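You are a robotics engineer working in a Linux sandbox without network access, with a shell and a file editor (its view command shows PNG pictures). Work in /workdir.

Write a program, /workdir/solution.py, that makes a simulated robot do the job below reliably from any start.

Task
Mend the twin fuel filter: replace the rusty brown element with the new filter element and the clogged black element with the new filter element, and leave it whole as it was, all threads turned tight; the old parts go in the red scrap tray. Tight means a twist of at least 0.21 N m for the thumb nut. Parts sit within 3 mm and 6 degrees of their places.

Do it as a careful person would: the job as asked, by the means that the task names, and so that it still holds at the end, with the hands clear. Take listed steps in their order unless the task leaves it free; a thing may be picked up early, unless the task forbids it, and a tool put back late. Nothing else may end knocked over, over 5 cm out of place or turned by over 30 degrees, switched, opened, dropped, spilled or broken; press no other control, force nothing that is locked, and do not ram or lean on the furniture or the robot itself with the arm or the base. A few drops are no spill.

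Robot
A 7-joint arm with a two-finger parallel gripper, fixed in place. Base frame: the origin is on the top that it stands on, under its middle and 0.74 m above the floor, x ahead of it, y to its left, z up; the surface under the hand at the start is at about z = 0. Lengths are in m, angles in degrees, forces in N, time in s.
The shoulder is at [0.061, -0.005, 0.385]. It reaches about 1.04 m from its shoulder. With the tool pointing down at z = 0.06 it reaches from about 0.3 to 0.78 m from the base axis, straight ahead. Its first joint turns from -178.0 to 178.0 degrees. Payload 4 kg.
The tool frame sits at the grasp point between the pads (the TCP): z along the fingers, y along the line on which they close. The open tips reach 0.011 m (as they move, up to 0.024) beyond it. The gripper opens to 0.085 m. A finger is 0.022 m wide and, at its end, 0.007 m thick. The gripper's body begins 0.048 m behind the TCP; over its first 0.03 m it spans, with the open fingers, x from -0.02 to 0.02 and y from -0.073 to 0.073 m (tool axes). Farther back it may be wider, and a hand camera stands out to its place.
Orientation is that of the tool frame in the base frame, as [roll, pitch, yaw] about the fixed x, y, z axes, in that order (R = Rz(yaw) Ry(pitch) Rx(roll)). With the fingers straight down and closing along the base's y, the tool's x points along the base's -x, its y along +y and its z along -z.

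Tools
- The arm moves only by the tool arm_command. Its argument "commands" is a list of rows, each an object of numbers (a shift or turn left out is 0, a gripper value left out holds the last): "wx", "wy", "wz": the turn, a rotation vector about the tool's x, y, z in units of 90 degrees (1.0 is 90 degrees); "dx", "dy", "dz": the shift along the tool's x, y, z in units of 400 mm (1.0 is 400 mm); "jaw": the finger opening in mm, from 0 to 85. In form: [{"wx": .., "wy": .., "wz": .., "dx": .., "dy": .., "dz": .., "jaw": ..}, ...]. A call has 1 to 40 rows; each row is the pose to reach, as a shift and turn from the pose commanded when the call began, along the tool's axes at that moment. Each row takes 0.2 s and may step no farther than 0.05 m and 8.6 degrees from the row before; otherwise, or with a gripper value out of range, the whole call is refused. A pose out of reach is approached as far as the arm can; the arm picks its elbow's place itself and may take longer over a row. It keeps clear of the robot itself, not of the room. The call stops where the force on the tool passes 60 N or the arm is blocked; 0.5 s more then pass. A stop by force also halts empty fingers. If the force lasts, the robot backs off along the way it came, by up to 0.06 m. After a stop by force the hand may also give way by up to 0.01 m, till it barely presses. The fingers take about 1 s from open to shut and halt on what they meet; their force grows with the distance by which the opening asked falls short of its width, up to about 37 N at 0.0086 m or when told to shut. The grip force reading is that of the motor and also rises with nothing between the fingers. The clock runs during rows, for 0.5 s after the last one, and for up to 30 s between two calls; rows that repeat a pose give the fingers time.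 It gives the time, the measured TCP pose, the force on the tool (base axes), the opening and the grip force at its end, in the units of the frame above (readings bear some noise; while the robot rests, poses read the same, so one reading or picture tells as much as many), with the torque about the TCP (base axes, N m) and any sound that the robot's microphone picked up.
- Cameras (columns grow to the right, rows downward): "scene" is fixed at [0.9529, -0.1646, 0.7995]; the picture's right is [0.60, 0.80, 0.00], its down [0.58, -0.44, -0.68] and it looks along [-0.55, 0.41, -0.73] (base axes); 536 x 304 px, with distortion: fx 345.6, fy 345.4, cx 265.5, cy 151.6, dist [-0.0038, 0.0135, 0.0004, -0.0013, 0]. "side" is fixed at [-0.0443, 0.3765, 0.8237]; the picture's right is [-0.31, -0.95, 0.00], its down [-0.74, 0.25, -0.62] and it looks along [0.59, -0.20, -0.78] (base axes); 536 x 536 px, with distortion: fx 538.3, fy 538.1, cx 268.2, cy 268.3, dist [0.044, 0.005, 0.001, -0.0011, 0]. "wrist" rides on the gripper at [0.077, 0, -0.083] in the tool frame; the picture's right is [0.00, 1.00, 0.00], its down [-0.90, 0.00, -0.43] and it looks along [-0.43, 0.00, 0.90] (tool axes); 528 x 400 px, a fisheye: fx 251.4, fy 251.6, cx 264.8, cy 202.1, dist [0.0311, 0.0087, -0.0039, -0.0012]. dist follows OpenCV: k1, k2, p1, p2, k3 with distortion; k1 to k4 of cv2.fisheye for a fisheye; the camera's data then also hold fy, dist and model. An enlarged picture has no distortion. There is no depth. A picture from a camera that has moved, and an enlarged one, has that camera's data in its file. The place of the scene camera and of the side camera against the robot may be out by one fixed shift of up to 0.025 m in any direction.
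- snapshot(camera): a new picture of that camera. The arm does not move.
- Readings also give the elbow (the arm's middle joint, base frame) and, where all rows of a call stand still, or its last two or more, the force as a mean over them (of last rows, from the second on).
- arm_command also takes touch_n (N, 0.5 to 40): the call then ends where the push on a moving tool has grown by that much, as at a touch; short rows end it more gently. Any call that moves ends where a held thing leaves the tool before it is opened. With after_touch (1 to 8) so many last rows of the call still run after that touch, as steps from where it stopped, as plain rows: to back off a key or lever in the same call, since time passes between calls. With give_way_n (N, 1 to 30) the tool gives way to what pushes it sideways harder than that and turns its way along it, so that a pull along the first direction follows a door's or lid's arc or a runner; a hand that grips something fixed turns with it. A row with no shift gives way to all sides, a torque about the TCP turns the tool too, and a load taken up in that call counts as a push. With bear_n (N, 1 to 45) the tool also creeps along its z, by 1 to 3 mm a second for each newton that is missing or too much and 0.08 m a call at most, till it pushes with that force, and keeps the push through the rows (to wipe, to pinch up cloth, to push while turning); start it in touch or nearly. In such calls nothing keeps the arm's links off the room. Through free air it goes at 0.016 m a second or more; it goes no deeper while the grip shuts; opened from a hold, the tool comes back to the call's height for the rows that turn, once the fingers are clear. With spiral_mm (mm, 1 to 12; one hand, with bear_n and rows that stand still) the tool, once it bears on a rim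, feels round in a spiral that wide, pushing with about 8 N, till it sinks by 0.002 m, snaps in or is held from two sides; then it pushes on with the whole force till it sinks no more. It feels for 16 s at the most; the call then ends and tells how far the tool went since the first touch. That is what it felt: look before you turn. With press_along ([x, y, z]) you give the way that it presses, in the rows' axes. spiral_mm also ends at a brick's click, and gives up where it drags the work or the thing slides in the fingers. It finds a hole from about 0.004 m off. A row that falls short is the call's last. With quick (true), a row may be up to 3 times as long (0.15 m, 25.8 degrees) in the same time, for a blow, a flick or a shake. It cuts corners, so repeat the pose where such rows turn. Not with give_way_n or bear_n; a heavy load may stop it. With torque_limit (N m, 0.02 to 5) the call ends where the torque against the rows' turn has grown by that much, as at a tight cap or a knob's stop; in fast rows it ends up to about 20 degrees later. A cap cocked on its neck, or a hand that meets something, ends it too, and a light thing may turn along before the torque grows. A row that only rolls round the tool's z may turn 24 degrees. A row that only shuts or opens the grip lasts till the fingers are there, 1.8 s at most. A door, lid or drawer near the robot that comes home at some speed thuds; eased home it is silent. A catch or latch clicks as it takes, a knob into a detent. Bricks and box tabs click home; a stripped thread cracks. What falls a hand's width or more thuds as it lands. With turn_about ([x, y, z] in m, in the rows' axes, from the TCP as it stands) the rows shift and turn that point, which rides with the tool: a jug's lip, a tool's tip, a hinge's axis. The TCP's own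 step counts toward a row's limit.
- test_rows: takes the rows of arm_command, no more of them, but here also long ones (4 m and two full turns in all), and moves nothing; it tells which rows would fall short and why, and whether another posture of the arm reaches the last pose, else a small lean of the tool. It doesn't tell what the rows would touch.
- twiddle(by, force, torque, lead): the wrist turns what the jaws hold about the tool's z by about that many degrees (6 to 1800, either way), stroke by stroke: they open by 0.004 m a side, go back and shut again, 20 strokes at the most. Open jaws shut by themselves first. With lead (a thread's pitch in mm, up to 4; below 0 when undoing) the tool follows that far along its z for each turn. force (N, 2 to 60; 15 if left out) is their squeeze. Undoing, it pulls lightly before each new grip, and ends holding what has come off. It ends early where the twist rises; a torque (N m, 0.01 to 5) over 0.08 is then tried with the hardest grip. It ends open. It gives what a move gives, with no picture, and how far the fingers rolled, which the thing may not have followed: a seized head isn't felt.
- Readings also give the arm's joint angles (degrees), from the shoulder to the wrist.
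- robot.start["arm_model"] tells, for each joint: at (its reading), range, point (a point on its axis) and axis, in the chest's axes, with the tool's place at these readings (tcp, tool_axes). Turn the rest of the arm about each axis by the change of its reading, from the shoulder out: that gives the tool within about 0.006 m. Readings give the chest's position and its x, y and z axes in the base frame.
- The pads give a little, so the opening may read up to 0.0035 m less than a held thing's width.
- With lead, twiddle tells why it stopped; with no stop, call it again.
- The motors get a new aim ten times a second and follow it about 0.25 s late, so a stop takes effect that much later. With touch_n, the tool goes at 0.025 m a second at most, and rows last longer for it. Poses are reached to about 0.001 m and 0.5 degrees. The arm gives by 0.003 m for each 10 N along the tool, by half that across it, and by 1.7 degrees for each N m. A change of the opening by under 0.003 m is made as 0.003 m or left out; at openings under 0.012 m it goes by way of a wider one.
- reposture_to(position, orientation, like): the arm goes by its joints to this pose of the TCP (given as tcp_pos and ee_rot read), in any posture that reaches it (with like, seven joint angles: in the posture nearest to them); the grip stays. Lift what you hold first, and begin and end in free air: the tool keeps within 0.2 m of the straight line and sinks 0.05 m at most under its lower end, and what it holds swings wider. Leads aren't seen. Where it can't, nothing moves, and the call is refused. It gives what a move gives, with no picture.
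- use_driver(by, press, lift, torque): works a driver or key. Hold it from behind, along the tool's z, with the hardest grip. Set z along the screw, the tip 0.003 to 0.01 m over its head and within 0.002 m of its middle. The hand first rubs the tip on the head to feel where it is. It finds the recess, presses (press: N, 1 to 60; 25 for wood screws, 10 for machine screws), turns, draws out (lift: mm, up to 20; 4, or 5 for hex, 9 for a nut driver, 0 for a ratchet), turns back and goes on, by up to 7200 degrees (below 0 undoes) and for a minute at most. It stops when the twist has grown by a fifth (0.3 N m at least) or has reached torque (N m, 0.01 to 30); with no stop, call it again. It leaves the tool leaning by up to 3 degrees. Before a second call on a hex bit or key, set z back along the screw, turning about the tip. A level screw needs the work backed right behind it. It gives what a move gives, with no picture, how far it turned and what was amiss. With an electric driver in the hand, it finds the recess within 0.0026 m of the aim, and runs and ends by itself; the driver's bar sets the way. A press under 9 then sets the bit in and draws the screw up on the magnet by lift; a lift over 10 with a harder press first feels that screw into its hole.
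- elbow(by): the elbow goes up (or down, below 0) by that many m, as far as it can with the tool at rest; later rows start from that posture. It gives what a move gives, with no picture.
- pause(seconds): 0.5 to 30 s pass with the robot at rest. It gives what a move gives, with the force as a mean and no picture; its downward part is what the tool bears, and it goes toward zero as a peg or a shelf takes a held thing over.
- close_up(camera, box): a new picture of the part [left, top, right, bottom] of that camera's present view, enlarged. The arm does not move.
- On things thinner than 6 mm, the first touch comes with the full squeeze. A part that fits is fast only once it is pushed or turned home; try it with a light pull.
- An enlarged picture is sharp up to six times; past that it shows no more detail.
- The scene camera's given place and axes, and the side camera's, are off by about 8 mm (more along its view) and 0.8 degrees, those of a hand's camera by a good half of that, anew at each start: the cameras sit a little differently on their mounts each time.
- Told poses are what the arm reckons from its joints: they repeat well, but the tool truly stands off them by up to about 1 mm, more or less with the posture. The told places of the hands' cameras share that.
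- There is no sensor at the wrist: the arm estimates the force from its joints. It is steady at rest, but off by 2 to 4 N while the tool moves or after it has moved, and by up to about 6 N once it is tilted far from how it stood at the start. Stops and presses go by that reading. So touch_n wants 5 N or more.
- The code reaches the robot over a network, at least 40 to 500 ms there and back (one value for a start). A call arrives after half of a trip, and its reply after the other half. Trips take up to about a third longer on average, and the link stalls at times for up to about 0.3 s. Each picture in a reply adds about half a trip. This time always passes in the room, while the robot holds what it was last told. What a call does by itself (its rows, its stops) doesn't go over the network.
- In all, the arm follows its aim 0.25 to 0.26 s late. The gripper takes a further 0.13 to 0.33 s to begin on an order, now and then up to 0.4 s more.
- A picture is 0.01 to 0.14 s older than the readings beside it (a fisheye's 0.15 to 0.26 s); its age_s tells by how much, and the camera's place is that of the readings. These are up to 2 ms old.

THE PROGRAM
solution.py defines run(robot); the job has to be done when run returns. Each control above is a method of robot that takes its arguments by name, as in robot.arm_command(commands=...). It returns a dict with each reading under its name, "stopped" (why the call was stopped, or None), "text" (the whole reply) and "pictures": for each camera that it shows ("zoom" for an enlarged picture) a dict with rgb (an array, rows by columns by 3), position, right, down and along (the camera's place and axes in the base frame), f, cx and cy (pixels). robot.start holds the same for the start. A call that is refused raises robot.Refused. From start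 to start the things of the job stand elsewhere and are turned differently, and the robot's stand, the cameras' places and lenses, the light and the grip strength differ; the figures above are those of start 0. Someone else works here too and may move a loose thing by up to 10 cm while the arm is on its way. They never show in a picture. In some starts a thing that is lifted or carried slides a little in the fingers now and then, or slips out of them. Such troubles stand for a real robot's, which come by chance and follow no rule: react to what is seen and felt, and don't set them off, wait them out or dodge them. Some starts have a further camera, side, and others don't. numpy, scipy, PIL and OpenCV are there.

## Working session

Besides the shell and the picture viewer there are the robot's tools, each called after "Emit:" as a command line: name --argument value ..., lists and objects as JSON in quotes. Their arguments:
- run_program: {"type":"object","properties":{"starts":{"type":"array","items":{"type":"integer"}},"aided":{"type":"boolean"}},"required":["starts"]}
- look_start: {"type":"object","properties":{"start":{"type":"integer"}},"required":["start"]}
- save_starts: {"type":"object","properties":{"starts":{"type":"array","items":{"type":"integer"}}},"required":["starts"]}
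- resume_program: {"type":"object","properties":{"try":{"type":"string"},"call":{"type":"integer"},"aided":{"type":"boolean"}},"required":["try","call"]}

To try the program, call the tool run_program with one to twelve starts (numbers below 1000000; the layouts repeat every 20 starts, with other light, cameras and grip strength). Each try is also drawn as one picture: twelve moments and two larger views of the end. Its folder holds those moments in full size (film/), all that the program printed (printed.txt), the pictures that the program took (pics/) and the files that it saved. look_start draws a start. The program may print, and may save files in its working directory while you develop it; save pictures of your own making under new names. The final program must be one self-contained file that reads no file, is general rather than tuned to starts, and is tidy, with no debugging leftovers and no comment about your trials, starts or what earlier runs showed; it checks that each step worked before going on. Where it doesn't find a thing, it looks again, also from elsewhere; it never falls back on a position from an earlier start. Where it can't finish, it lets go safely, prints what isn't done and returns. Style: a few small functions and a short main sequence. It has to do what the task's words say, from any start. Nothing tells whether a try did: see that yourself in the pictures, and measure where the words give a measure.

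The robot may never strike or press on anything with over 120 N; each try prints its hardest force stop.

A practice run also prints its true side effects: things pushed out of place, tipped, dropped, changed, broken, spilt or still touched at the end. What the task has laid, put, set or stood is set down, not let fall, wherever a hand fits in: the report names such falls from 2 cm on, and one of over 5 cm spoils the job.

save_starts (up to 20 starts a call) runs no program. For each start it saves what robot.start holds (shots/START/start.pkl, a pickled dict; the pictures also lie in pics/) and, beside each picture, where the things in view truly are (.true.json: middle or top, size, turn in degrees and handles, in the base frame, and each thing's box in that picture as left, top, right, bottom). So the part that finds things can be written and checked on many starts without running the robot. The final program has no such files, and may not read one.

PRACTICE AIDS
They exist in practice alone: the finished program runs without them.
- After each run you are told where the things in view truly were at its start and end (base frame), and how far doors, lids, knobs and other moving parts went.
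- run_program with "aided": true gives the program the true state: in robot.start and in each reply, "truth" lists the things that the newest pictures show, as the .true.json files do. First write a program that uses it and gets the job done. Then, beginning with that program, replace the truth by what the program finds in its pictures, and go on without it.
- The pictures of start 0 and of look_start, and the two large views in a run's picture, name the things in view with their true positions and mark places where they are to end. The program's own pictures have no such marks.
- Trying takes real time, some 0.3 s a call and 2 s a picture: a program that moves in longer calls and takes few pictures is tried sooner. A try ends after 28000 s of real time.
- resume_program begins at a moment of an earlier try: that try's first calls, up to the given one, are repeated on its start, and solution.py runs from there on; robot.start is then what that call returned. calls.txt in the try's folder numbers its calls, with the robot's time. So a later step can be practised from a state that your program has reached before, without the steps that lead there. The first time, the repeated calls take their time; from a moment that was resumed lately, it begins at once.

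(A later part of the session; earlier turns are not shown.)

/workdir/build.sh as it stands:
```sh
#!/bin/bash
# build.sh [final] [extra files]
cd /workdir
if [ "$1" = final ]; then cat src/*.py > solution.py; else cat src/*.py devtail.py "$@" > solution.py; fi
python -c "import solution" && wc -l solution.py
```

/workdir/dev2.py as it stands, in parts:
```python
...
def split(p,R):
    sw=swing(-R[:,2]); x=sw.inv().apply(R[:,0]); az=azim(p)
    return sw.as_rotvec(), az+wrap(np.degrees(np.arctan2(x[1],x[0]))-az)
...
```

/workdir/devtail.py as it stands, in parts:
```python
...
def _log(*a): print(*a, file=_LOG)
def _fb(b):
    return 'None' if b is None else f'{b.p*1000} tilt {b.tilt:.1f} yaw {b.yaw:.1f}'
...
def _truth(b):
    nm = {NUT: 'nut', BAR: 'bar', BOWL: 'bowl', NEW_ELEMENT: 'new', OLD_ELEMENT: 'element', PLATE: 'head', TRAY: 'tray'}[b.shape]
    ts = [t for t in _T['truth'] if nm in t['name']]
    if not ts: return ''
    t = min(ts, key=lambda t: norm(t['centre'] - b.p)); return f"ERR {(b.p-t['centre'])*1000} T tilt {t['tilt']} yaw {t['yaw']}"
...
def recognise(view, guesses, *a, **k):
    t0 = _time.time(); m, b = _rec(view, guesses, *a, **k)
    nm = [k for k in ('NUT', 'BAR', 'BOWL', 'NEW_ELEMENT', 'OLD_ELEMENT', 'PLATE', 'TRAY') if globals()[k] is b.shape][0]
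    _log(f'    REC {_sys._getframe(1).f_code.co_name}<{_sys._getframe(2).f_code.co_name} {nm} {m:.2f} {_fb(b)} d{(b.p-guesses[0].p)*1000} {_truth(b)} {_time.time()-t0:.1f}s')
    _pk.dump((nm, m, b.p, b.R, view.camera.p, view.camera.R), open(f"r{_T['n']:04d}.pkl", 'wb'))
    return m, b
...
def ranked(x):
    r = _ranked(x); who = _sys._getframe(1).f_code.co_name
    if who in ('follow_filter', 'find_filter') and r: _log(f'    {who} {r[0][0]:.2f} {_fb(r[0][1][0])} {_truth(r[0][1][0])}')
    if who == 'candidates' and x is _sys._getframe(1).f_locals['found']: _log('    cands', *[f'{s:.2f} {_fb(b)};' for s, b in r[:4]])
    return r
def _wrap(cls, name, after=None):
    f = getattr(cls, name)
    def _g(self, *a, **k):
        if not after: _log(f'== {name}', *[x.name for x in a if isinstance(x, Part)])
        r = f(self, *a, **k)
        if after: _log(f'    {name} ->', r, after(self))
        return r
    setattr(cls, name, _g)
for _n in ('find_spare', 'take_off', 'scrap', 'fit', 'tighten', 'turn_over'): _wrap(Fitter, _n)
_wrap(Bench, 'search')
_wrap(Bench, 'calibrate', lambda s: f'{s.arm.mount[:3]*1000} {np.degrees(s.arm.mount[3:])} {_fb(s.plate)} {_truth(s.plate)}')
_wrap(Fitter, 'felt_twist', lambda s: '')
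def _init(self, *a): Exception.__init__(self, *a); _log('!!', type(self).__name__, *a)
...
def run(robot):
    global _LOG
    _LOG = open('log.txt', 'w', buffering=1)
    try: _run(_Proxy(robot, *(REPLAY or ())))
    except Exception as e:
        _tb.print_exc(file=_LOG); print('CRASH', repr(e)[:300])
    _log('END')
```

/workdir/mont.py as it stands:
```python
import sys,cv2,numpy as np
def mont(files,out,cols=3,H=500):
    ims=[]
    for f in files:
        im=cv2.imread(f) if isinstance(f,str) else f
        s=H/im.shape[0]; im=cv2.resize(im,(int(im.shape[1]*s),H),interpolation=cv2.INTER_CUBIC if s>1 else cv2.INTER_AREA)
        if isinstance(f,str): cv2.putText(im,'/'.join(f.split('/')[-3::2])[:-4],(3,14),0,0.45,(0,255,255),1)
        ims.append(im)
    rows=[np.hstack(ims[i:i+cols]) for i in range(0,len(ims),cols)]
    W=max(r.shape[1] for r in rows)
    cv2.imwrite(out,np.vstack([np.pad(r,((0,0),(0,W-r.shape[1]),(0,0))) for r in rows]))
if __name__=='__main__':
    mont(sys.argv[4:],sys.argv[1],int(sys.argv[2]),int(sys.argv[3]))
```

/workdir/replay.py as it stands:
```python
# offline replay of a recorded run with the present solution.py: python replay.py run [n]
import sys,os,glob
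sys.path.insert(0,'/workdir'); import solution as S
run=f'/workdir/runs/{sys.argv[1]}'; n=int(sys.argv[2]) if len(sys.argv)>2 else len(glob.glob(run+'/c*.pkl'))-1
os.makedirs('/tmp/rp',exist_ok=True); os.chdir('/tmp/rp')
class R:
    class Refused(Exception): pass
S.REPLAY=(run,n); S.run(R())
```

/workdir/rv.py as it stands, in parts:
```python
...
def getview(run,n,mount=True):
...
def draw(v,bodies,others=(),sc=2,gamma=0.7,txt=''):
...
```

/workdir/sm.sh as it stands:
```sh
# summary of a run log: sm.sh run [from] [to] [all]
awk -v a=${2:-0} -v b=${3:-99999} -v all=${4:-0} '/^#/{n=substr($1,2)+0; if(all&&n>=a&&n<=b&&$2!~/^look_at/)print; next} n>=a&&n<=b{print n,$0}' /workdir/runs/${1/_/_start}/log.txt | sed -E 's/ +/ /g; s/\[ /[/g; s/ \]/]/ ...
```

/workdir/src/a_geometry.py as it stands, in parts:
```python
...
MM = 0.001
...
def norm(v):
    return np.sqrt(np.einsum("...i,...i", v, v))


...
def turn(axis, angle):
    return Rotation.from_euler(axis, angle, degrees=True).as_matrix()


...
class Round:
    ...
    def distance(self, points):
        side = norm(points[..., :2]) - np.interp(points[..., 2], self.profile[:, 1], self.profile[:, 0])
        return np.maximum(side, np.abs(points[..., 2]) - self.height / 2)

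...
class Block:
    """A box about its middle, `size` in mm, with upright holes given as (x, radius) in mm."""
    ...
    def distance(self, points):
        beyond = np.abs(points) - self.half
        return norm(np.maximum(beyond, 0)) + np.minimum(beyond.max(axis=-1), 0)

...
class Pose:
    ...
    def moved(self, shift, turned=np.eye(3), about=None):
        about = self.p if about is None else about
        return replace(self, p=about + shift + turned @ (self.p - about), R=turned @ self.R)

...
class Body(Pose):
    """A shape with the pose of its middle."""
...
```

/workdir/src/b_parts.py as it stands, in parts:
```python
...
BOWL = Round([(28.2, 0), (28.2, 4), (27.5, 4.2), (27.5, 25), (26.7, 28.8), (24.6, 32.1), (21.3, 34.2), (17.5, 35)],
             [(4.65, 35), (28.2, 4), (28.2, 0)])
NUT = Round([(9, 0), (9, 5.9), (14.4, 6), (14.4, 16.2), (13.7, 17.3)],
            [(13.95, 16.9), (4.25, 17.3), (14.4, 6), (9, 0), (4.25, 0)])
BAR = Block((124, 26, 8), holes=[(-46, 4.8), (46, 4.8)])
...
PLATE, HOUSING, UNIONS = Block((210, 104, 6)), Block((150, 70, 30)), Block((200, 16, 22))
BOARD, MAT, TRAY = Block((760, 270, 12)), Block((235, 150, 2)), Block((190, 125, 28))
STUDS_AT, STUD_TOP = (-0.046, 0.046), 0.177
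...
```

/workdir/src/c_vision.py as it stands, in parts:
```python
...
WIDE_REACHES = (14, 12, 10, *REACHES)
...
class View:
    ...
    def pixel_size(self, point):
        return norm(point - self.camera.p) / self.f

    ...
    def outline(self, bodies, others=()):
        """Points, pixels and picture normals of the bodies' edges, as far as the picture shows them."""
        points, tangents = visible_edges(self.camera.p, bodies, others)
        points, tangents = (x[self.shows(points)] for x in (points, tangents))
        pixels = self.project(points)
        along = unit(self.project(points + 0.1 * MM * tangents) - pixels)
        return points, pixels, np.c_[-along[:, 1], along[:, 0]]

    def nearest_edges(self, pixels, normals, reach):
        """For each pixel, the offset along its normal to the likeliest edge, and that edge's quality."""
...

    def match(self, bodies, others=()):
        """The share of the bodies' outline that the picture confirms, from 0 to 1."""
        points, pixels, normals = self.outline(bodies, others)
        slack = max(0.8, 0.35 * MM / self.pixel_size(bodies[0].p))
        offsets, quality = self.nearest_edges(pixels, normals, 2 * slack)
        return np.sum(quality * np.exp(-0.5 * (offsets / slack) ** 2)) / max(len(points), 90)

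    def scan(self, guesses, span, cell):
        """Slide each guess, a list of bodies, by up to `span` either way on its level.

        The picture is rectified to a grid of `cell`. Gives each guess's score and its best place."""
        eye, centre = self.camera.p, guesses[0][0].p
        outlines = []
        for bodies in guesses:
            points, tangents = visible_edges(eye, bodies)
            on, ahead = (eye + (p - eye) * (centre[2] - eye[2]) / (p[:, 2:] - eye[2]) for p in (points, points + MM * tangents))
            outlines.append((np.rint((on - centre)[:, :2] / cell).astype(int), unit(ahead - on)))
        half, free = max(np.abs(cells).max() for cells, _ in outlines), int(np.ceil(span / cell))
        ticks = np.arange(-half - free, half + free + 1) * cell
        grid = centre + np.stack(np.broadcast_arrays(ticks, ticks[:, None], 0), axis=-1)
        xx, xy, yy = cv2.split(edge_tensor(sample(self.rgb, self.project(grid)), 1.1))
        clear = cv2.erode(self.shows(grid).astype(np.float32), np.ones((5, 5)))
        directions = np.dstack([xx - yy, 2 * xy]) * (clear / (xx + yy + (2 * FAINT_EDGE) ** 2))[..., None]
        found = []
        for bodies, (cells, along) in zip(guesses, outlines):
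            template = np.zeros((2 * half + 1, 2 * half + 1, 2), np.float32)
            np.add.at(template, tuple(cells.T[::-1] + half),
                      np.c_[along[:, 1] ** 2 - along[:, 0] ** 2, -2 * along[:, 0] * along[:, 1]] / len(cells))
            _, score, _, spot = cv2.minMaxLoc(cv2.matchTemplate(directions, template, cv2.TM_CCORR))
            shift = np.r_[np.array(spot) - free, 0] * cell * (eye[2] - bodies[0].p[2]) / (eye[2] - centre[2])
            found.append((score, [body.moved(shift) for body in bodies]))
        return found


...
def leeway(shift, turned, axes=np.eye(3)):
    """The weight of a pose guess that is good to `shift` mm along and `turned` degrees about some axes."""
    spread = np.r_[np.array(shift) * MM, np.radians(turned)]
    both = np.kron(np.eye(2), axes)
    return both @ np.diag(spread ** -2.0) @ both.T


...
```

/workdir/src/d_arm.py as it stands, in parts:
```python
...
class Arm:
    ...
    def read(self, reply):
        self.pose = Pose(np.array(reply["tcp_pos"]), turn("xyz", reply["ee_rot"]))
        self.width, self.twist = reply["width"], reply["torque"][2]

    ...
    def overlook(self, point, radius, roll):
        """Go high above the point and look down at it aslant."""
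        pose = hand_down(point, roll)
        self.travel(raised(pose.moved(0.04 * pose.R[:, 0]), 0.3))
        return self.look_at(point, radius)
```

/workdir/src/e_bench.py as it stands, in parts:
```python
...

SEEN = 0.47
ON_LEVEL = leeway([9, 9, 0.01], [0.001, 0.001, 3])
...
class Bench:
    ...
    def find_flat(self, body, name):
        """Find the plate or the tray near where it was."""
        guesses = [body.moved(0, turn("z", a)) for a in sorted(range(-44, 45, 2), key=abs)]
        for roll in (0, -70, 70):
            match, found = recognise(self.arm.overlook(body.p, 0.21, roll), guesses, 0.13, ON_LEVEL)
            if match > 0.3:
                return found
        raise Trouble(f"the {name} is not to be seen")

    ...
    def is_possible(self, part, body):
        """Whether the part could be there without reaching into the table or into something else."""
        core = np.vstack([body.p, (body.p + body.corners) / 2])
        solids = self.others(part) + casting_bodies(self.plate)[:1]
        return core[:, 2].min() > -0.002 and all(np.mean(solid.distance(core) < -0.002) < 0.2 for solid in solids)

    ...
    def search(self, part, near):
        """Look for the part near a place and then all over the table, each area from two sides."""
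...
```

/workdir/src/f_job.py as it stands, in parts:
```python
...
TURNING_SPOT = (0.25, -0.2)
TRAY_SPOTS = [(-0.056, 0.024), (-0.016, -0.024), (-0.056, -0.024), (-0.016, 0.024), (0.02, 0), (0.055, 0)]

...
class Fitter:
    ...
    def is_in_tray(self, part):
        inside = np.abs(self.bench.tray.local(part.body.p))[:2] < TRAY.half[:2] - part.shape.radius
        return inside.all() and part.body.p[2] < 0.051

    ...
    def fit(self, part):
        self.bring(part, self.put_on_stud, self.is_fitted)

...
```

```bash
cd /workdir && python - <<'E'
p='src/e_bench.py'; s=open(p).read()
s=s.replace("np.mean(solid.distance(core) < -0.002) < 0.2","np.mean(solid.distance(core) < -0.006) < 0.2").replace("core[:, 2].min() > -0.002","core[:, 2].min() > -0.006")
s=s.replace('''        guesses = [body.moved(0, turn("z", a)) for a in sorted(range(-44, 45, 2), key=abs)]
        for roll in (0, -70, 70):
            match, found = recognise(self.arm.overlook(body.p, 0.21, roll), guesses, 0.13, ON_LEVEL)
            if match > 0.3:
                return found
''','''        guesses = [[body.moved(0, turn("z", a))] for a in range(-44, 45, 2)]
        for roll in (0, -70, 70):
            view = self.arm.overlook(body.p, 0.21, roll)
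            found = fit([view], ranked(view.scan(guesses, 0.13, 2.5 * MM))[0][1], ON_LEVEL)[0]
            if view.match(found) > 0.3:
                return found[0]
''')
open(p,'w').write(s)
p='devtail.py'; s=open(p).read()
s=s.replace("""    _pk.dump((nm, m, b.p, b.R, view.camera.p, view.camera.R), open""","""    nof = lambda x: ([k for k, v in globals().items() if v is x.shape][0], x.p, x.R)
    args = dict(guesses=[nof(g) for g in guesses], span=a[0], prior=a[1], others=[nof(o) for o in (a[2] if len(a) > 2 else ())], who=_sys._getframe(1).f_code.co_name + '<' + _sys._getframe(2).f_code.co_name)
    _pk.dump((nm, m, b.p, b.R, view.camera.p, view.camera.R, args), open""")
s=s.replace("_wrap(Fitter, 'felt_twist'","_wrap(Bench, 'find_flat', lambda s: '')\n_wrap(Fitter, 'felt_twist'")
s=s.replace("_log(f'    {name} ->', r, after(self))","_log(f'    {name} ->', _fb(r) + _truth(r) if isinstance(r, Body) else r, after(self))")
open(p,'w').write(s)
E
./build.sh; python replay.py 011_start3 170 | tail -1;  grep find_flat /tmp/rp/log.txt | tail -1; ./sm.sh 011_3 23 70 1
```

```text
1213 solution.py
CRASH AttributeError("'R' object has no attribute 'arm_command'")
    find_flat -> [678.4 334.4  26. ] tilt 0.0 yaw -0.1ERR [ 3.4  4.4 -0. ] T tilt 0 yaw 0.0 
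#23 go<travel 5 49.7s p[383.7 255.9 245.2] r[-179.7,0.0,8.3] F[0.4 -0.4 1.8] T-0.04 w47.3 q10,-24
24 locate NUT 0.67 [383.6 256.5 168.] t0.0 y0.3 d[0.2 0.5 0.5] ERR [-0.4 1.5 1.] T t0 y0.0
#25 go<travel 1 51.2s p[383.8 256.1 246.2] r[179.9,0.1,8.3] F[0.3 0.1 1.] T-0.1 w47.3 q10,-24
#26 go<touch 2 {'touch_n': 8} 54.2s p[382.9 256.6 186.1] r[179.8,0.2,8.2] F[1.3 -0.3 1.7] T0.1 w47.3 q8,-23
27 grasp NUT 0.66 [383.9 256.3 168.5] t3.0 y0.3 d[0.4 -0.2 0.5] ERR [-0.1 1.3 1.5] T t0 y0.0
#28 go<touch 1 {'touch_n': 8} 55.7s p[383.7 256.6 187.5] r[-179.7,-0.1,8.7] F[0.6 0.4 0.9] T0.07 w47.3 q8,-23
#29 grip<grasp 1 57.3s p[383.8 255.7 187.2] r[-179.8,-0.1,8.7] F[-0.6 -1.8 2.2] T0.07 w28.5 q8,-23
#30 roll<unscrew 8 60.2s p[382.7 255.3 188.] r[179.8,0.0,-176.6] F[-4.7 -2.3 1.2] T-0.1 w28.0 q-69,92
#31 grip<regrip 1 61.9s p[382.8 255.3 188.] r[179.8,0.0,-176.6] F[0.7 0.6 1.] T-0.04 w39.3 q-69,92
#32 roll<regrip 13 66.3s p[384. 257.2 188.1] r[-179.7,0.5,-107.0] F[0.5 -0.5 0.6] T0.02 w39.3 q67,-95
#33 grip<regrip 1 67.7s p[384.1 256.9 187.8] r[-179.7,0.4,-106.9] F[1. -1.1 1.5] T0.0 w28.8 q67,-95
#34 roll<unscrew 13 72.1s p[384.7 255.7 188.9] r[179.7,0.4,-176.6] F[-2.7 -3.8 0.4] T-0.11 w28.8 q-74,89
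#35 grip<regrip 1 73.7s p[384.9 255.8 189.1] r[179.6,0.5,-176.5] F[0.9 0.6 0.1] T-0.06 w38.7 q-74,89
#36 roll<regrip 13 78.0s p[384.7 257.7 188.7] r[-179.6,0.3,-107.0] F[1.5 0.3 1.7] T0.03 w38.7 q71,-92
#37 grip<regrip 1 79.4s p[383.8 256.2 188.4] r[-179.8,0.3,-106.9] F[-0.3 0.4 1.9] T-0.06 w28.8 q71,-92
#38 roll<unscrew 13 83.8s p[384. 255.6 189.7] r[179.9,0.1,-176.1] F[-3.4 -3.9 0.7] T-0.04 w28.8 q-70,92
#39 grip<regrip 1 85.9s p[384.2 255.8 189.8] r[179.9,0.1,-175.9] F[1. -0.5 0.3] T0.01 w38.7 q-70,93
#40 roll<regrip 13 90.4s p[384.2 257.1 189.6] r[-179.9,0.4,-107.5] F[0.2 0. 0.7] T-0.15 w38.7 q76,-90
#41 grip<regrip 1 91.8s p[384.2 257. 189.6] r[180.0,0.4,-107.4] F[0. 0.6 1.2] T-0.13 w28.0 q76,-90
#42 roll<unscrew 13 96.2s p[384.8 255.8 191.2] r[179.8,0.3,-176.5] F[-1.9 -4.3 1.2] T-0.15 w28.0 q-74,89
#43 grip<regrip 1 97.8s p[384.9 255.9 191.3] r[179.7,0.4,-176.7] F[0.3 -0.3 0.8] T-0.07 w39.3 q-74,89
#44 roll<regrip 13 102.2s p[383.7 256.8 190.4] r[-179.7,0.3,-106.8] F[0.3 1.6 -0.1] T-0.01 w39.3 q70,-93
#45 grip<regrip 1 103.7s p[384. 256.5 190.4] r[-179.8,0.3,-106.7] F[0.3 1.3 0.1] T-0.01 w28.8 q70,-93
#46 roll<unscrew 13 108.0s p[384.2 255.7 191.8] r[179.8,0.4,-176.2] F[-2.7 -2.7 0.7] T-0.06 w28.8 q-73,90
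#47 grip<regrip 1 109.7s p[384.3 255.7 191.9] r[179.8,0.4,-176.3] F[0.6 0.5 1.] T0.01 w38.7 q-72,90
#48 roll<regrip 13 114.0s p[384.3 256.8 191.4] r[-179.9,0.5,-107.1] F[1. -0.6 1.1] T0.04 w38.7 q73,-92
#49 grip<regrip 1 115.4s p[384.4 256.9 191.2] r[180.0,0.4,-107.0] F[0.4 0.5 0.6] T0.0 w28.8 q73,-92
#50 roll<unscrew 13 119.8s p[384.7 255.9 192.7] r[179.8,0.4,-176.3] F[-2.2 -4. 1.5] T-0.03 w28.8 q-73,90
#51 grip<regrip 1 121.4s p[384.9 255.9 192.8] r[179.8,0.4,-176.4] F[1.2 -0.4 1.5] T-0.04 w38.7 q-73,90
#52 roll<regrip 13 125.8s p[384.4 256.7 192.9] r[-179.6,0.2,-107.2] F[2. -0.3 0.9] T0.01 w38.7 q73,-92
#53 grip<regrip 1 127.0s p[384.4 256.8 192.7] r[179.9,0.2,-107.2] F[1.9 0. 0.9] T0.04 w28.5 q72,-92
#54 roll<unscrew 13 131.4s p[384.5 255.8 194.] r[179.8,0.3,-176.3] F[-2. -2.2 0.7] T-0.04 w28.0 q-73,90
#55 go<touch 1 {'touch_n': 6} 132.4s p[384.5 255.8 194.] r[179.8,0.2,-176.3] F[-0.1 -0.2 0.6] T-0.01 w28.0 q-73,91 stopped in row 1: the force on the tool changed by as much as was asked; the commande
#56 go<unscrew 1 133.3s p[384.5 255.8 194.] r[179.9,0.3,-176.4] F[3.1 -0.9 0.7] T-0.02 w28.0 q-73,90
#57 grip<regrip 1 134.5s p[384.1 256.6 194.2] r[179.9,0.3,-176.4] F[0.9 0.6 0.7] T0.01 w39.3 q-73,90
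#58 roll<regrip 13 139.0s p[384.2 256.5 193.9] r[-179.7,0.2,-106.8] F[0.3 -0.7 0.6] T-0.02 w39.3 q69,-94
#59 grip<regrip 1 140.2s p[384.2 256.6 194.1] r[-179.7,0.2,-106.8] F[0. -0.5 0.6] T-0.02 w28.8 q69,-94
#60 roll<unscrew 13 144.6s p[384.6 255.8 195.6] r[179.7,0.1,-176.1] F[-3.3 -0.4 2.5] T-0.06 w28.8 q-73,91
#61 go<touch 1 {'touch_n': 6} 145.4s p[384.4 256.5 201.1] r[179.9,0.2,-176.4] F[0.1 -0.6 -0.2] T-0.07 w28.8 q-74,91
#62 go<take 1 146.2s p[383.8 256.6 215.] r[179.9,0.0,-176.4] F[0.3 1.4 -0.5] T-0.03 w28.8 q-75,92
#63 go<travel 34 153.8s p[427.5 -1.8 71.9] r[179.0,2.3,-7.0] F[1.1 0.3 -0.1] T-0.05 w28.8 q-17,-42
64 H:set_down NUT 0.64 [426.8 -1.9 52.4] t0.3 y-15.3 d[-0.1 0.1 -0.9] ERR [-0.2 1.1 0.4] T t2 y-149.0
#65 go<set_down 1 155.1s p[428.2 -1.5 62.7] r[178.7,2.4,-6.6] F[0.8 0.2 -0.2] T-0.02 w28.8 q-16,-42
#66 go<touch 1 {'touch_n': 6} 157.5s p[427.4 -2.1 28.7] r[178.8,2.4,-6.6] F[-0.1 -0.3 3.3] T-0.07 w28.8 q-11,-44 stopped in row 1: the force on the tool changed by as much as was asked; the commanded 
#67 grip<release 1 159.1s p[427.5 -2.1 28.7] r[178.9,2.9,-6.6] F[0.3 0.2 1.7] T-0.02 w46.7 q-12,-43
#68 go<release 2 160.1s p[431.5 -0.9 89.3] r[178.9,2.8,-6.6] F[1.5 0.3 1.] T0.11 w46.7 q-19,-39
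#69 go<travel 1 161.0s p[425.8 -2.3 86.7] r[-179.8,-0.2,-0.4] F[0.9 0.6 1.2] T0.08 w46.7 q-18,-37
70 locate NUT 0.76 [426.7 -2.3 8.8] t0.2 y-14.9 d[-0. 0. -0.4] ERR [-0.3 0.7 -0.2] T t0 y-148.0
70 == take_off second thumb nut
```

```bash
cd /workdir && python - <<'E'
from rv import *
v=getview('011_start3',168)
t=Body(np.array([.675,.331,.026]),np.eye(3),TRAY)
ims=[draw(v,[t])[150:750,100:900]]
v=getview('011_start3',184); ims.append(draw(v,[t]))
v=getview('011_start3',191); ims.append(draw(v,[v.body]))
v=getview('011_start3',123); ims.append(draw(v,[v.body]))
print(v.rgb.shape)
mont(ims,'my/a1.png',2,520)
E
```

```text
(528, 528, 3)
```

View /workdir/my/a1.png

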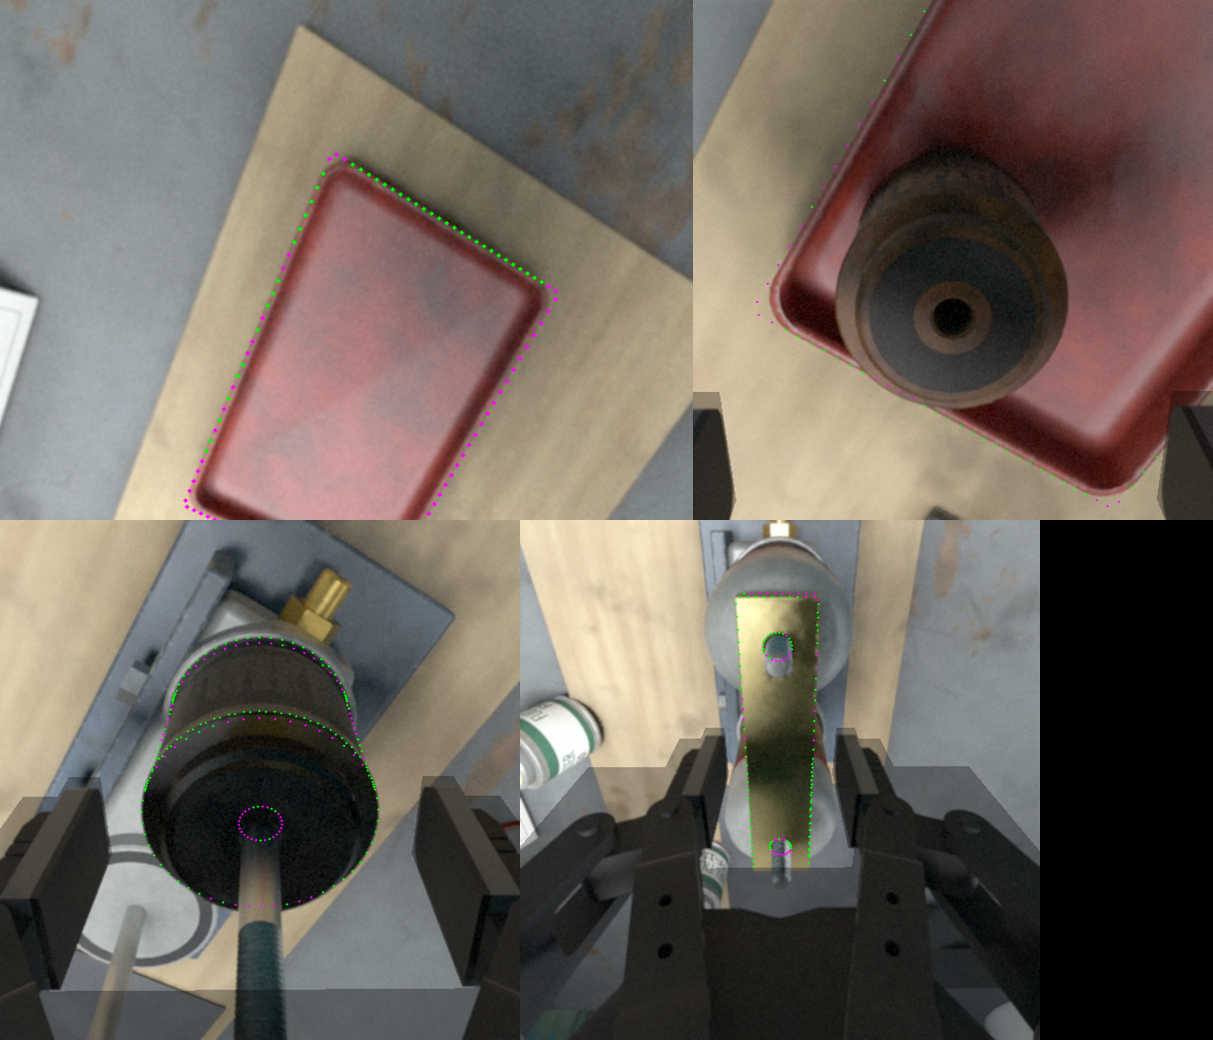

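```bash
cd /workdir && python - <<'E'
from rv import *
vs=[getview('011_start3',n) for n in (168,184,186,209,178,203)]
res=[]
for L in (182,184,186,188,190):
  for W in (116,118,120,122,124):
    t=Body(np.array([.675,.331,.026]),np.eye(3),Block((L,W,28)))
    b=fit(vs,[t],leeway([9,9,3],[.01,.01,2]),reaches=WIDE_REACHES)[0]
    res.append((np.mean([v.match(b) for v in vs]),L,W,b[0].p*1000,[round(float(v.match(b)),2) for v in vs]))
for r in ranked(res)[:6]: print(r)
print([t for t in vs[0].truth if 'tray' in t['name'] or 'scrap' in t['name']])
E
```

```text
(np.float64(0.3695772881738333), 182, 118, array([675.4 , 331.82,  29.78]), [0.68, 0.47, 0.66, 0.17, 0.16, 0.08])
(np.float64(0.36741644850336913), 186, 118, array([676.52, 331.84,  28.39]), [0.69, 0.49, 0.66, 0.13, 0.12, 0.12])
(np.float64(0.3403647429458954), 184, 118, array([676.81, 331.86,  30.36]), [0.62, 0.42, 0.61, 0.15, 0.14, 0.1])
(np.float64(0.3362309696629809), 190, 120, array([674.8 , 331.43,  23.73]), [0.56, 0.17, 0.61, 0.29, 0.2, 0.18])
(np.float64(0.3348105580919935), 184, 116, array([677.17, 332.57,  31.68]), [0.62, 0.42, 0.58, 0.21, 0.11, 0.06])
(np.float64(0.32845304365543726), 188, 120, array([675.77, 331.62,  24.61]), [0.6, 0.26, 0.57, 0.2, 0.17, 0.17])
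[{'name': 'scrap', 'top': [0.675, 0.33, 0.016], 'size': [0.184, 0.119], 'yaw': 0.0}, {'name': 'red scrap tray', 'centre': [0.675, 0.33, 0.026], 'size': [0.19, 0.125, 0.028], 'yaw': 0.0, 'tilt': 0, 'foot_top_z': [0.012, 0.04]}]
```

```bash
cd /workdir && python - <<'E'
p='src/b_parts.py'; s=open(p).read()
s=s.replace("Block((190, 125, 28))","Block((185, 119, 28))")
open(p,'w').write(s)
p='src/f_job.py'; s=open(p).read()
s=s.replace("[(-0.056, 0.024), (-0.016, -0.024), (-0.056, -0.024), (-0.016, 0.024), (0.02, 0), (0.055, 0)]","[(-0.056, 0.023), (-0.014, -0.023), (-0.056, -0.023), (-0.014, 0.023), (0.02, 0), (0.055, 0)]")
s=s.replace("< TRAY.half[:2] - part.shape.radius\n","< TRAY.half[:2] - part.shape.radius + 0.004\n")
open(p,'w').write(s)
p='src/c_vision.py'; s=open(p).read()
s=s.replace("""/ max(len(points), 90)""","""/ max(len(points), 90)""")
a=s.index("    def match(self"); b=s.index("    def scan(self")
s=s[:a]+'''    def match(self, bodies, others=()):
        """The share of the bodies' outline that the picture confirms; a short outline proves less."""
        points, pixels, normals = self.outline(bodies, others)
        slack = max(0.8, 0.35 * MM / self.pixel_size(bodies[0].p))
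        offsets, quality = self.nearest_edges(pixels, normals, 2 * slack)
        return (np.sum(quality * np.exp(-0.5 * (offsets / slack) ** 2)) + 15) / (len(points) + 75)

'''+s[b:]
open(p,'w').write(s)
p='src/e_bench.py'; s=open(p).read()
s=s.replace("SEEN = 0.47","SEEN = 0.38")
open(p,'w').write(s)
E
./build.sh; python replay.py 011_start3 30 | tail -1
```

```text
1213 solution.py
CRASH AttributeError("'R' object has no attribute 'arm_command'")
```

Emit:
run_program --starts '[0,4,8,10,12,16]' --aided true

```text
start 0: the program ran to its end; ended at 1250 s after 560 calls; force stops 0; side effects: none; picture: runs/012_start0/film.png
truly, at the start (base frame, m): clamp bar middle [0.48, 0.205, 0.155], turned 0.0 degrees; new filter element middle [0.386, 0.374, 0.042], turned -61.0 degrees; filter bowl middle [0.434, 0.205, 0.134], turned 0.0 degrees; new filter element middle [0.218, 0.285, 0.043], turned -56.0 degrees; filter bowl middle [0.526, 0.205, 0.134], turned 0.0 degrees; thumb nut middle [0.434, 0.205, 0.167], turned 0.0 degrees; thumb nut middle [0.526, 0.205, 0.167], turned 0.0 degrees; rusty brown element middle [0.434, 0.205, 0.094], turned 0.0 degrees; clogged black element middle [0.526, 0.205, 0.094], turned 0.0 degrees; scrap top [0.725, 0.28, 0.016], turned 0.0 degrees; twin filter head middle [0.48, 0.205, 0.095], turned 0.0 degrees; filter board middle [0.48, 0.245, 0.007], turned 0.0 degrees; leaflet middle [0.438, 0.554, 0.133], turned 5.0 degrees; red scrap tray middle [0.725, 0.28, 0.026], turned 0.0 degrees
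truly, at the end (base frame, m): clamp bar middle [0.479, 0.206, 0.155], turned -1.0 degrees; new filter element middle [0.433, 0.206, 0.094], turned -82.0 degrees; filter bowl middle [0.433, 0.206, 0.133], turned 0.0 degrees; new filter element middle [0.526, 0.206, 0.094], turned -87.0 degrees; filter bowl middle [0.526, 0.206, 0.133], turned 0.0 degrees; thumb nut middle [0.433, 0.206, 0.167], turned -149.0 degrees; thumb nut middle [0.525, 0.206, 0.167], turned 178.0 degrees; rusty brown element middle [0.669, 0.304, 0.046], turned 0.0 degrees; clogged black element middle [0.711, 0.258, 0.046], turned -45.0 degrees; scrap top [0.725, 0.28, 0.016], turned 0.0 degrees; red scrap tray middle [0.725, 0.28, 0.026], turned 0.0 degrees; twin filter head middle [0.479, 0.206, 0.095], turned 0.0 degrees; filter board middle [0.48, 0.245, 0.007], turned 0.0 degrees

start 4: the program ran to its end; ended at 854 s after 487 calls; force stops 0; side effects: none; picture: runs/012_start4/film.png
truly, at the start (base frame, m): clamp bar middle [0.43, 0.205, 0.155], turned 0.0 degrees; new filter element middle [0.268, 0.349, 0.042], turned 135.0 degrees; filter bowl middle [0.384, 0.205, 0.134], turned 0.0 degrees; new filter element middle [0.25, 0.25, 0.044], turned 176.0 degrees; filter bowl middle [0.476, 0.205, 0.134], turned 0.0 degrees; thumb nut middle [0.384, 0.205, 0.167], turned 0.0 degrees; thumb nut middle [0.476, 0.205, 0.167], turned 0.0 degrees; rusty brown element middle [0.384, 0.205, 0.094], turned 0.0 degrees; clogged black element middle [0.476, 0.205, 0.094], turned 0.0 degrees; scrap top [0.675, 0.28, 0.016], turned 0.0 degrees; leaflet middle [0.448, 0.543, 0.133], turned -9.0 degrees; twin filter head middle [0.43, 0.205, 0.095], turned 0.0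 degrees; filter board middle [0.43, 0.245, 0.007], turned 0.0 degrees; red scrap tray middle [0.675, 0.28, 0.026], turned 0.0 degrees
truly, at the end (base frame, m): clamp bar middle [0.43, 0.204, 0.155], turned 0.0 degrees; new filter element middle [0.384, 0.203, 0.094], turned 105.0 degrees; filter bowl middle [0.384, 0.203, 0.133], turned -1.0 degrees; new filter element middle [0.476, 0.203, 0.094], turned 145.0 degrees; filter bowl middle [0.476, 0.203, 0.133], turned 0.0 degrees; thumb nut middle [0.383, 0.203, 0.167], turned -154.0 degrees; thumb nut middle [0.475, 0.203, 0.167], turned 161.0 degrees; rusty brown element middle [0.621, 0.303, 0.046], turned 0.0 degrees; clogged black element middle [0.663, 0.256, 0.046], turned -45.0 degrees; scrap top [0.675, 0.28, 0.016], turned 0.0 degrees; red scrap tray middle [0.675, 0.28, 0.026], turned 0.0 degrees; twin filter head middle [0.429, 0.203, 0.095], turned 0.0 degrees; filter board middle [0.43, 0.245, 0.007], turned 0.0 degrees; leaflet middle [0.448, 0.543, 0.133], turned -9.0 degrees

start 8: the program ran to its end; ended at 619 s after 266 calls; force stops 0; side effects: none; picture: runs/012_start8/film.png
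truly, at the start (base frame, m): clamp bar middle [0.484, -0.124, 0.155], turned -45.0 degrees; new filter element middle [0.33, 0.035, 0.044], turned -52.0 degrees; filter bowl middle [0.452, -0.091, 0.134], turned -45.0 degrees; new filter element middle [0.377, 0.252, 0.038], turned 146.0 degrees; filter bowl middle [0.517, -0.156, 0.134], turned -45.0 degrees; thumb nut middle [0.452, -0.091, 0.167], turned -45.0 degrees; thumb nut middle [0.517, -0.156, 0.167], turned -45.0 degrees; rusty brown element middle [0.452, -0.091, 0.094], turned -45.0 degrees; clogged black element middle [0.517, -0.156, 0.094], turned -45.0 degrees; scrap top [0.711, -0.244, 0.016], turned -45.0 degrees; twin filter head middle [0.484, -0.124, 0.095], turned -45.0 degrees; filter board middle [0.513, -0.096, 0.007], turned -45.0 degrees
truly, at the end (base frame, m): clamp bar middle [0.419, -0.445, 0.004], turned -45.0 degrees; new filter element middle [0.451, -0.091, 0.094], turned -84.0 degrees; filter bowl middle [0.383, -0.254, 0.018], turned -75.0 degrees; new filter element middle [0.377, 0.252, 0.038], turned 145.0 degrees; filter bowl middle [0.454, -0.324, 0.018], turned -30.0 degrees; thumb nut middle [0.306, -0.304, 0.009], turned 155.0 degrees; thumb nut middle [0.348, -0.346, 0.009], turned 172.0 degrees; rusty brown element middle [0.689, -0.189, 0.046], turned -45.0 degrees; clogged black element middle [0.684, -0.251, 0.046], turned -60.0 degrees; scrap top [0.71, -0.244, 0.016], turned -45.0 degrees; twin filter head middle [0.483, -0.123, 0.095], turned -45.0 degrees; filter board middle [0.512, -0.095, 0.007], turned -45.0 degrees; red scrap tray middle [0.71, -0.244, 0.026], turned -45.0 degrees; leaflet middle [0.768, 0.013, 0.133], turned -45.0 degrees
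Stopped, as the hand cannot get at the second new element. Not done: fit the second new element; fit the first bowl; fit the second bowl; fit the clamp bar; tighten the first thumb nut; tighten the second thumb nut; check on the first old element; check on the second old element

start 10: the program ran to its end; ended at 1040 s after 518 calls; force stops 0; side effects: none; picture: runs/012_start10/film.png
truly, at the start (base frame, m): clamp bar middle [0.48, 0.255, 0.155], turned 0.0 degrees; new filter element middle [0.487, 0.348, 0.042], turned 180.0 degrees; filter bowl middle [0.434, 0.255, 0.134], turned 0.0 degrees; new filter element middle [0.223, 0.428, 0.042], turned -170.0 degrees; filter bowl middle [0.526, 0.255, 0.134], turned 0.0 degrees; thumb nut middle [0.434, 0.255, 0.167], turned 0.0 degrees; thumb nut middle [0.526, 0.255, 0.167], turned 0.0 degrees; rusty brown element middle [0.434, 0.255, 0.094], turned 0.0 degrees; clogged black element middle [0.526, 0.255, 0.094], turned 0.0 degrees; scrap top [0.725, 0.33, 0.016], turned 0.0 degrees; twin filter head middle [0.48, 0.255, 0.095], turned 0.0 degrees; filter board middle [0.48, 0.295, 0.007], turned 0.0 degrees; leaflet middle [0.596, 0.575, 0.133], turned -6.0 degrees
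truly, at the end (base frame, m): clamp bar middle [0.481, 0.255, 0.155], turned 0.0 degrees; new filter element middle [0.528, 0.254, 0.094], turned 165.0 degrees; filter bowl middle [0.435, 0.255, 0.133], turned 2.0 degrees; new filter element middle [0.436, 0.254, 0.094], turned 160.0 degrees; filter bowl middle [0.527, 0.255, 0.133], turned -6.0 degrees; thumb nut middle [0.435, 0.255, 0.167], turned -166.0 degrees; thumb nut middle [0.527, 0.255, 0.167], turned 108.0 degrees; rusty brown element middle [0.67, 0.354, 0.046], turned 0.0 degrees; clogged black element middle [0.712, 0.306, 0.046], turned -45.0 degrees; scrap top [0.725, 0.33, 0.016], turned 0.0 degrees; red scrap tray middle [0.725, 0.33, 0.026], turned 0.0 degrees; twin filter head middle [0.481, 0.255, 0.095], turned 0.0 degrees; filter board middle [0.48, 0.295, 0.007], turned 0.0 degrees; leaflet middle [0.596, 0.575, 0.133], turned -6.0 degrees

start 12: the program ran to its end; ended at 932 s after 519 calls; force stops 0; side effects: none; picture: runs/012_start12/film.png
truly, at the start (base frame, m): clamp bar middle [0.48, 0.255, 0.155], turned 0.0 degrees; new filter element middle [0.414, 0.405, 0.042], turned -173.0 degrees; filter bowl middle [0.434, 0.255, 0.134], turned 0.0 degrees; new filter element middle [0.256, 0.265, 0.044], turned 163.0 degrees; filter bowl middle [0.526, 0.255, 0.134], turned 0.0 degrees; thumb nut middle [0.434, 0.255, 0.167], turned 0.0 degrees; thumb nut middle [0.526, 0.255, 0.167], turned 0.0 degrees; rusty brown element middle [0.434, 0.255, 0.094], turned 0.0 degrees; clogged black element middle [0.526, 0.255, 0.094], turned 0.0 degrees; scrap top [0.725, 0.33, 0.016], turned 0.0 degrees; twin filter head middle [0.48, 0.255, 0.095], turned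 0.0 degrees; filter board middle [0.48, 0.295, 0.007], turned 0.0 degrees; red scrap tray middle [0.725, 0.33, 0.026], turned 0.0 degrees
truly, at the end (base frame, m): clamp bar middle [0.48, 0.256, 0.155], turned 0.0 degrees; new filter element middle [0.526, 0.256, 0.094], turned 172.0 degrees; filter bowl middle [0.435, 0.256, 0.133], turned 0.0 degrees; new filter element middle [0.434, 0.256, 0.094], turned 148.0 degrees; filter bowl middle [0.526, 0.255, 0.133], turned -1.0 degrees; thumb nut middle [0.434, 0.255, 0.167], turned -165.0 degrees; thumb nut middle [0.526, 0.255, 0.167], turned 179.0 degrees; rusty brown element middle [0.67, 0.354, 0.046], turned 0.0 degrees; clogged black element middle [0.711, 0.307, 0.046], turned -45.0 degrees; scrap top [0.725, 0.33, 0.016], turned 0.0 degrees; red scrap tray middle [0.725, 0.33, 0.026], turned 0.0 degrees; twin filter head middle [0.48, 0.255, 0.095], turned 0.0 degrees; filter board middle [0.48, 0.295, 0.007], turned 0.0 degrees; leaflet middle [0.49, 0.571, 0.133], turned 6.0 degrees

start 16: the program ran to its end; ended at 729 s after 384 calls; force stops 0; side effects: tf old0 was dropped, not set down; picture: runs/012_start16/film.png
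truly, at the start (base frame, m): clamp bar middle [0.484, -0.124, 0.155], turned -45.0 degrees; new filter element middle [0.524, 0.02, 0.042], turned 155.0 degrees; filter bowl middle [0.452, -0.091, 0.134], turned -45.0 degrees; new filter element middle [0.362, 0.202, 0.042], turned -138.0 degrees; filter bowl middle [0.517, -0.156, 0.134], turned -45.0 degrees; thumb nut middle [0.452, -0.091, 0.167], turned -45.0 degrees; thumb nut middle [0.517, -0.156, 0.167], turned -45.0 degrees; rusty brown element middle [0.452, -0.091, 0.094], turned -45.0 degrees; clogged black element middle [0.517, -0.156, 0.094], turned -45.0 degrees; scrap top [0.711, -0.244, 0.016], turned -45.0 degrees; twin filter head middle [0.484, -0.124, 0.095], turned -45.0 degrees; leaflet middle [0.643, 0.172, 0.133], turned -40.0 degrees; filter board middle [0.513, -0.096, 0.007], turned -45.0 degrees
truly, at the end (base frame, m): 
Stopped, as the second bowl does not stay in its place. Not done: fit the second bowl; fit the clamp bar; tighten the first thumb nut; tighten the second thumb nut; check on the first old element; check on the second old element
```

```bash
cd /workdir && cat > an.py <<'E'
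# anomalies of runs: python an.py 012 [start]
import sys,glob,re,subprocess,numpy as np
for d in sorted(glob.glob(f'/workdir/runs/{sys.argv[1]}_start{sys.argv[2] if len(sys.argv)>2 else "*"}')):
    r=d.split('/')[-1].replace('start','')
    L=subprocess.run(['/workdir/sm.sh',r],capture_output=True,text=True).stdout.split('\n')
    print('#####',r); step='';shown='';k=0
    for l in L:
        w=l.split()
        if len(w)<2: continue
        bad=False
        if w[1]=='==':
            if w[2] not in('search',): step=' '.join(w[2:])
            else: bad='find_spare' not in step
        if w[1]=='!!' or 'Traceback' in l or 'REFUSED' in l: bad=True
        m=re.match(r'\d+ (\S+) (NUT|BAR|BOWL|NEW|OLD) ([\d.]+)',l)
        if m:
            e=re.search(r'ERR \[([^\]]*)\]',l); e=np.array(e.group(1).split(),float) if e else np.zeros(3)
            dd=np.array(re.search(r' d\[([^\]]*)\]',l).group(1).split(),float)
            bad=float(m.group(3))<0.42 or (m.group(1)!='search' and (np.linalg.norm(e[:2])>3 or abs(e[2])>3.5 or np.linalg.norm(dd)>7))
        if w[1]=='follow_filter' and float(w[2])<0.33: bad=True
        if bad:
            k+=1
            if k>int(sys.argv[3]) if len(sys.argv)>3 else k>14: continue
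            if step!=shown: print(' ==',step); shown=step
            print(l[:150])
    if k>14: print('...',k)
E
python an.py 012
```

```text
Traceback (most recent call last):
  File "/workdir/an.py", line 5, in <module>
    L=subprocess.run(['/workdir/sm.sh',r],capture_output=True,text=True).stdout.split('\n')
      ~~~~~~~~~~~~~~^^^^^^^^^^^^^^^^^^^^^^^^^^^^^^^^^^^^^^^^^^^^^^^^^^^^
OSError: [Errno 8] Exec format error: '/workdir/sm.sh'
```

```bash
cd /workdir && sed -i '1i #!/bin/bash' sm.sh && python an.py 012
```

```text
##### 012_0
 == fit first new element
203 grasp NEW 0.20 [382.3 358.1 37.5] t90.0 y-90.0 d[-3.3 -15.9 -4.] ERR [-64.7 47.1 -4.5] T t0 y-67.0
203 !! Slip the first new element is not between the fingers
207 locate NEW 0.26 [394.7 357. 38.6] t98.8 y-110.0 d[9.2 -15.9 2.6] ERR [-52.3 46. -3.4] T t0 y-67.0
207 == search first new element
##### 012_10
 == fit first new element
207 grasp NEW 0.18 [218.9 408. 37.] t180.0 y179.8 d[-5.9 -19.2 -3.3] ERR [-53.1 17. -5.] T t0 y-169.0
207 !! Slip the first new element is not between the fingers
211 locate NEW 0.20 [249.8 406.2 26.4] t0.0 y-0.2 d[24.5 -21. -9.6] ERR [-22.2 15.2 -15.6] T t0 y-169.0
211 == search first new element
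 == fit first bowl
266 !! Slip a part slipped from the fingers
270 locate BOWL 0.57 [504.8 87. 17.4] t0.0 y-29.9 d[3.9 -2.2 -6.1] ERR [0.8 0. -0.6] T t0 y-28.0
##### 012_12
 == fit clamp bar
285 grasp BAR 0.18 [653.3 -8.5 3.4] t0.0 y83.9 d[7.9 13.6 -1.1] ERR [-21.7 -78.5 -0.6] T t0 y-5.0
285 !! Slip the clamp bar is not between the fingers
289 locate BAR 0.16 [665.1 -36.8 14.7] t0.0 y-87.2 d[20.3 -15.3 4.7] ERR [-9.9 -106.8 10.7] T t0 y-5.0
289 == search clamp bar
##### 012_16
 == scrap first old element
173 !! Slip a part slipped from the fingers
177 locate OLD 0.37 [700.3 -198.1 44.1] t16.2 y-44.3 d[13. -10.1 8.1] ERR [-7.7 4.9 -1.9] T t0 y-55.0
177 == search first old element
 == scrap second old element
202 locate OLD 0.28 [753.7 -281.2 61.2] t0.7 y-44.7 d[12.6 -1.9 -8.6] ERR [7.7 -0.2 15.2] T t0 y-46.0
202 == search second old element
 == fit second bowl
277 !! Slip a part slipped from the fingers
281 locate BOWL 0.23 [493.8 -173.3 33.8] t90.0 y45.3 d[18.9 1.7 10.3] ERR [41.8 -82.3 -100.2] T t0 y-45.0
281 == search second bowl
286 search BOWL 0.32 [509.5 -185.2 140.1] t180.0 y0.1 d[0.1 -1.6 -0.4] ERR [57.5 -94.2 6.1] T t0 y-45.0
287 search BOWL 0.26 [634.8 -220.5 25.2] t176.1 y-179.9 d[2. -0.8 -0.3] ERR [182.8 -129.5 -108.8] T t0 y-45.0
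288 search BOWL 0.23 [462.4 -154. 148.1] t20.0 y-135.0 d[0.1 0.8 -1.2] ERR [10.4 -63. 14.1] T t0 y-45.0
291 search BOWL 0.31 [479.2 -82.5 160.9] t180.0 y179.9 d[-2. 0.3 -7.1] ERR [27.2 8.5 26.9] T t0 y-45.0
292 search BOWL 0.40 [526.4 -145.3 140.] t174.5 y179.8 d[-2.1 2. -0.6] ERR [74.4 -54.3 6.] T t0 y-45.0
294 locate BOWL 0.35 [533.8 -152.2 134.9] t174.5 y-0.3 d[7.3 -7. -5.1] ERR [81.8 -61.2 0.9] T t0 y-45.0
... 33
##### 012_4
##### 012_8
 == find_spare second new element
22 search NEW 0.31 [355.9 19.3 94.7] t0.0 y-0.1 d[-6.5 3.7 -8.5] ERR [25.9 -15.7 50.7] T t0 y-52.0
23 search NEW 0.34 [467.9 -92.7 185.4] t91.5 y157.2 d[18. -14.1 -3.6] ERR [137.9 -127.7 141.4] T t0 y-52.0
24 search NEW 0.33 [316.9 176. 26.8] t92.7 y44.7 d[-5.1 6.6 -9.1] ERR [-60.1 -76. -11.2] T t23 y146.0
27 search NEW 0.30 [342.5 54.2 93.9] t173.0 y179.7 d[-0.8 0.5 -9.3] ERR [12.5 19.2 49.9] T t0 y-52.0
28 search NEW 0.35 [579.3 100.4 53.] t93.9 y73.9 d[-23.2 21.5 17.1] ERR [202.3 -151.6 15.] T t23 y146.0
29 search NEW 0.31 [520.1 128.9 52.6] t90.0 y133.1 d[-2.2 3.4 16.6] ERR [143.1 -123.1 14.6] T t23 y146.0
32 search NEW 0.28 [371.3 18.3 95.7] t0.0 y0.0 d[-7. 1.6 -7.4] ERR [41.3 -16.7 51.7] T t0 y-52.0
 == fit first new element
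214 grasp NEW 0.28 [317.4 35.1 40.7] t90.0 y-16.0 d[-12.2 0.7 -2.7] ERR [-13.6 -55.9 -3.3] T t0 y-54.0
214 !! Slip the first new element is not between the fingers
218 locate NEW 0.25 [312.5 36.1 31.6] t90.0 y-15.1 d[-16.7 1.5 -4.4] ERR [-18.5 -54.9 -12.4] T t0 y-54.0
218 == search first new element
 == fit second new element
245 locate NEW 0.22 [511. -113.2 114.1] t180.0 y45.0 d[4.2 -16.6 0.9] ERR [60. -22.2 20.1] T t0 y-84.0
245 == search second new element
250 search NEW 0.40 [516.2 -157.8 97.1] t180.0 y-180.0 d[5.9 4.2 3.1] ERR [65.2 -66.8 3.1] T t0 y-84.0
... 21
```

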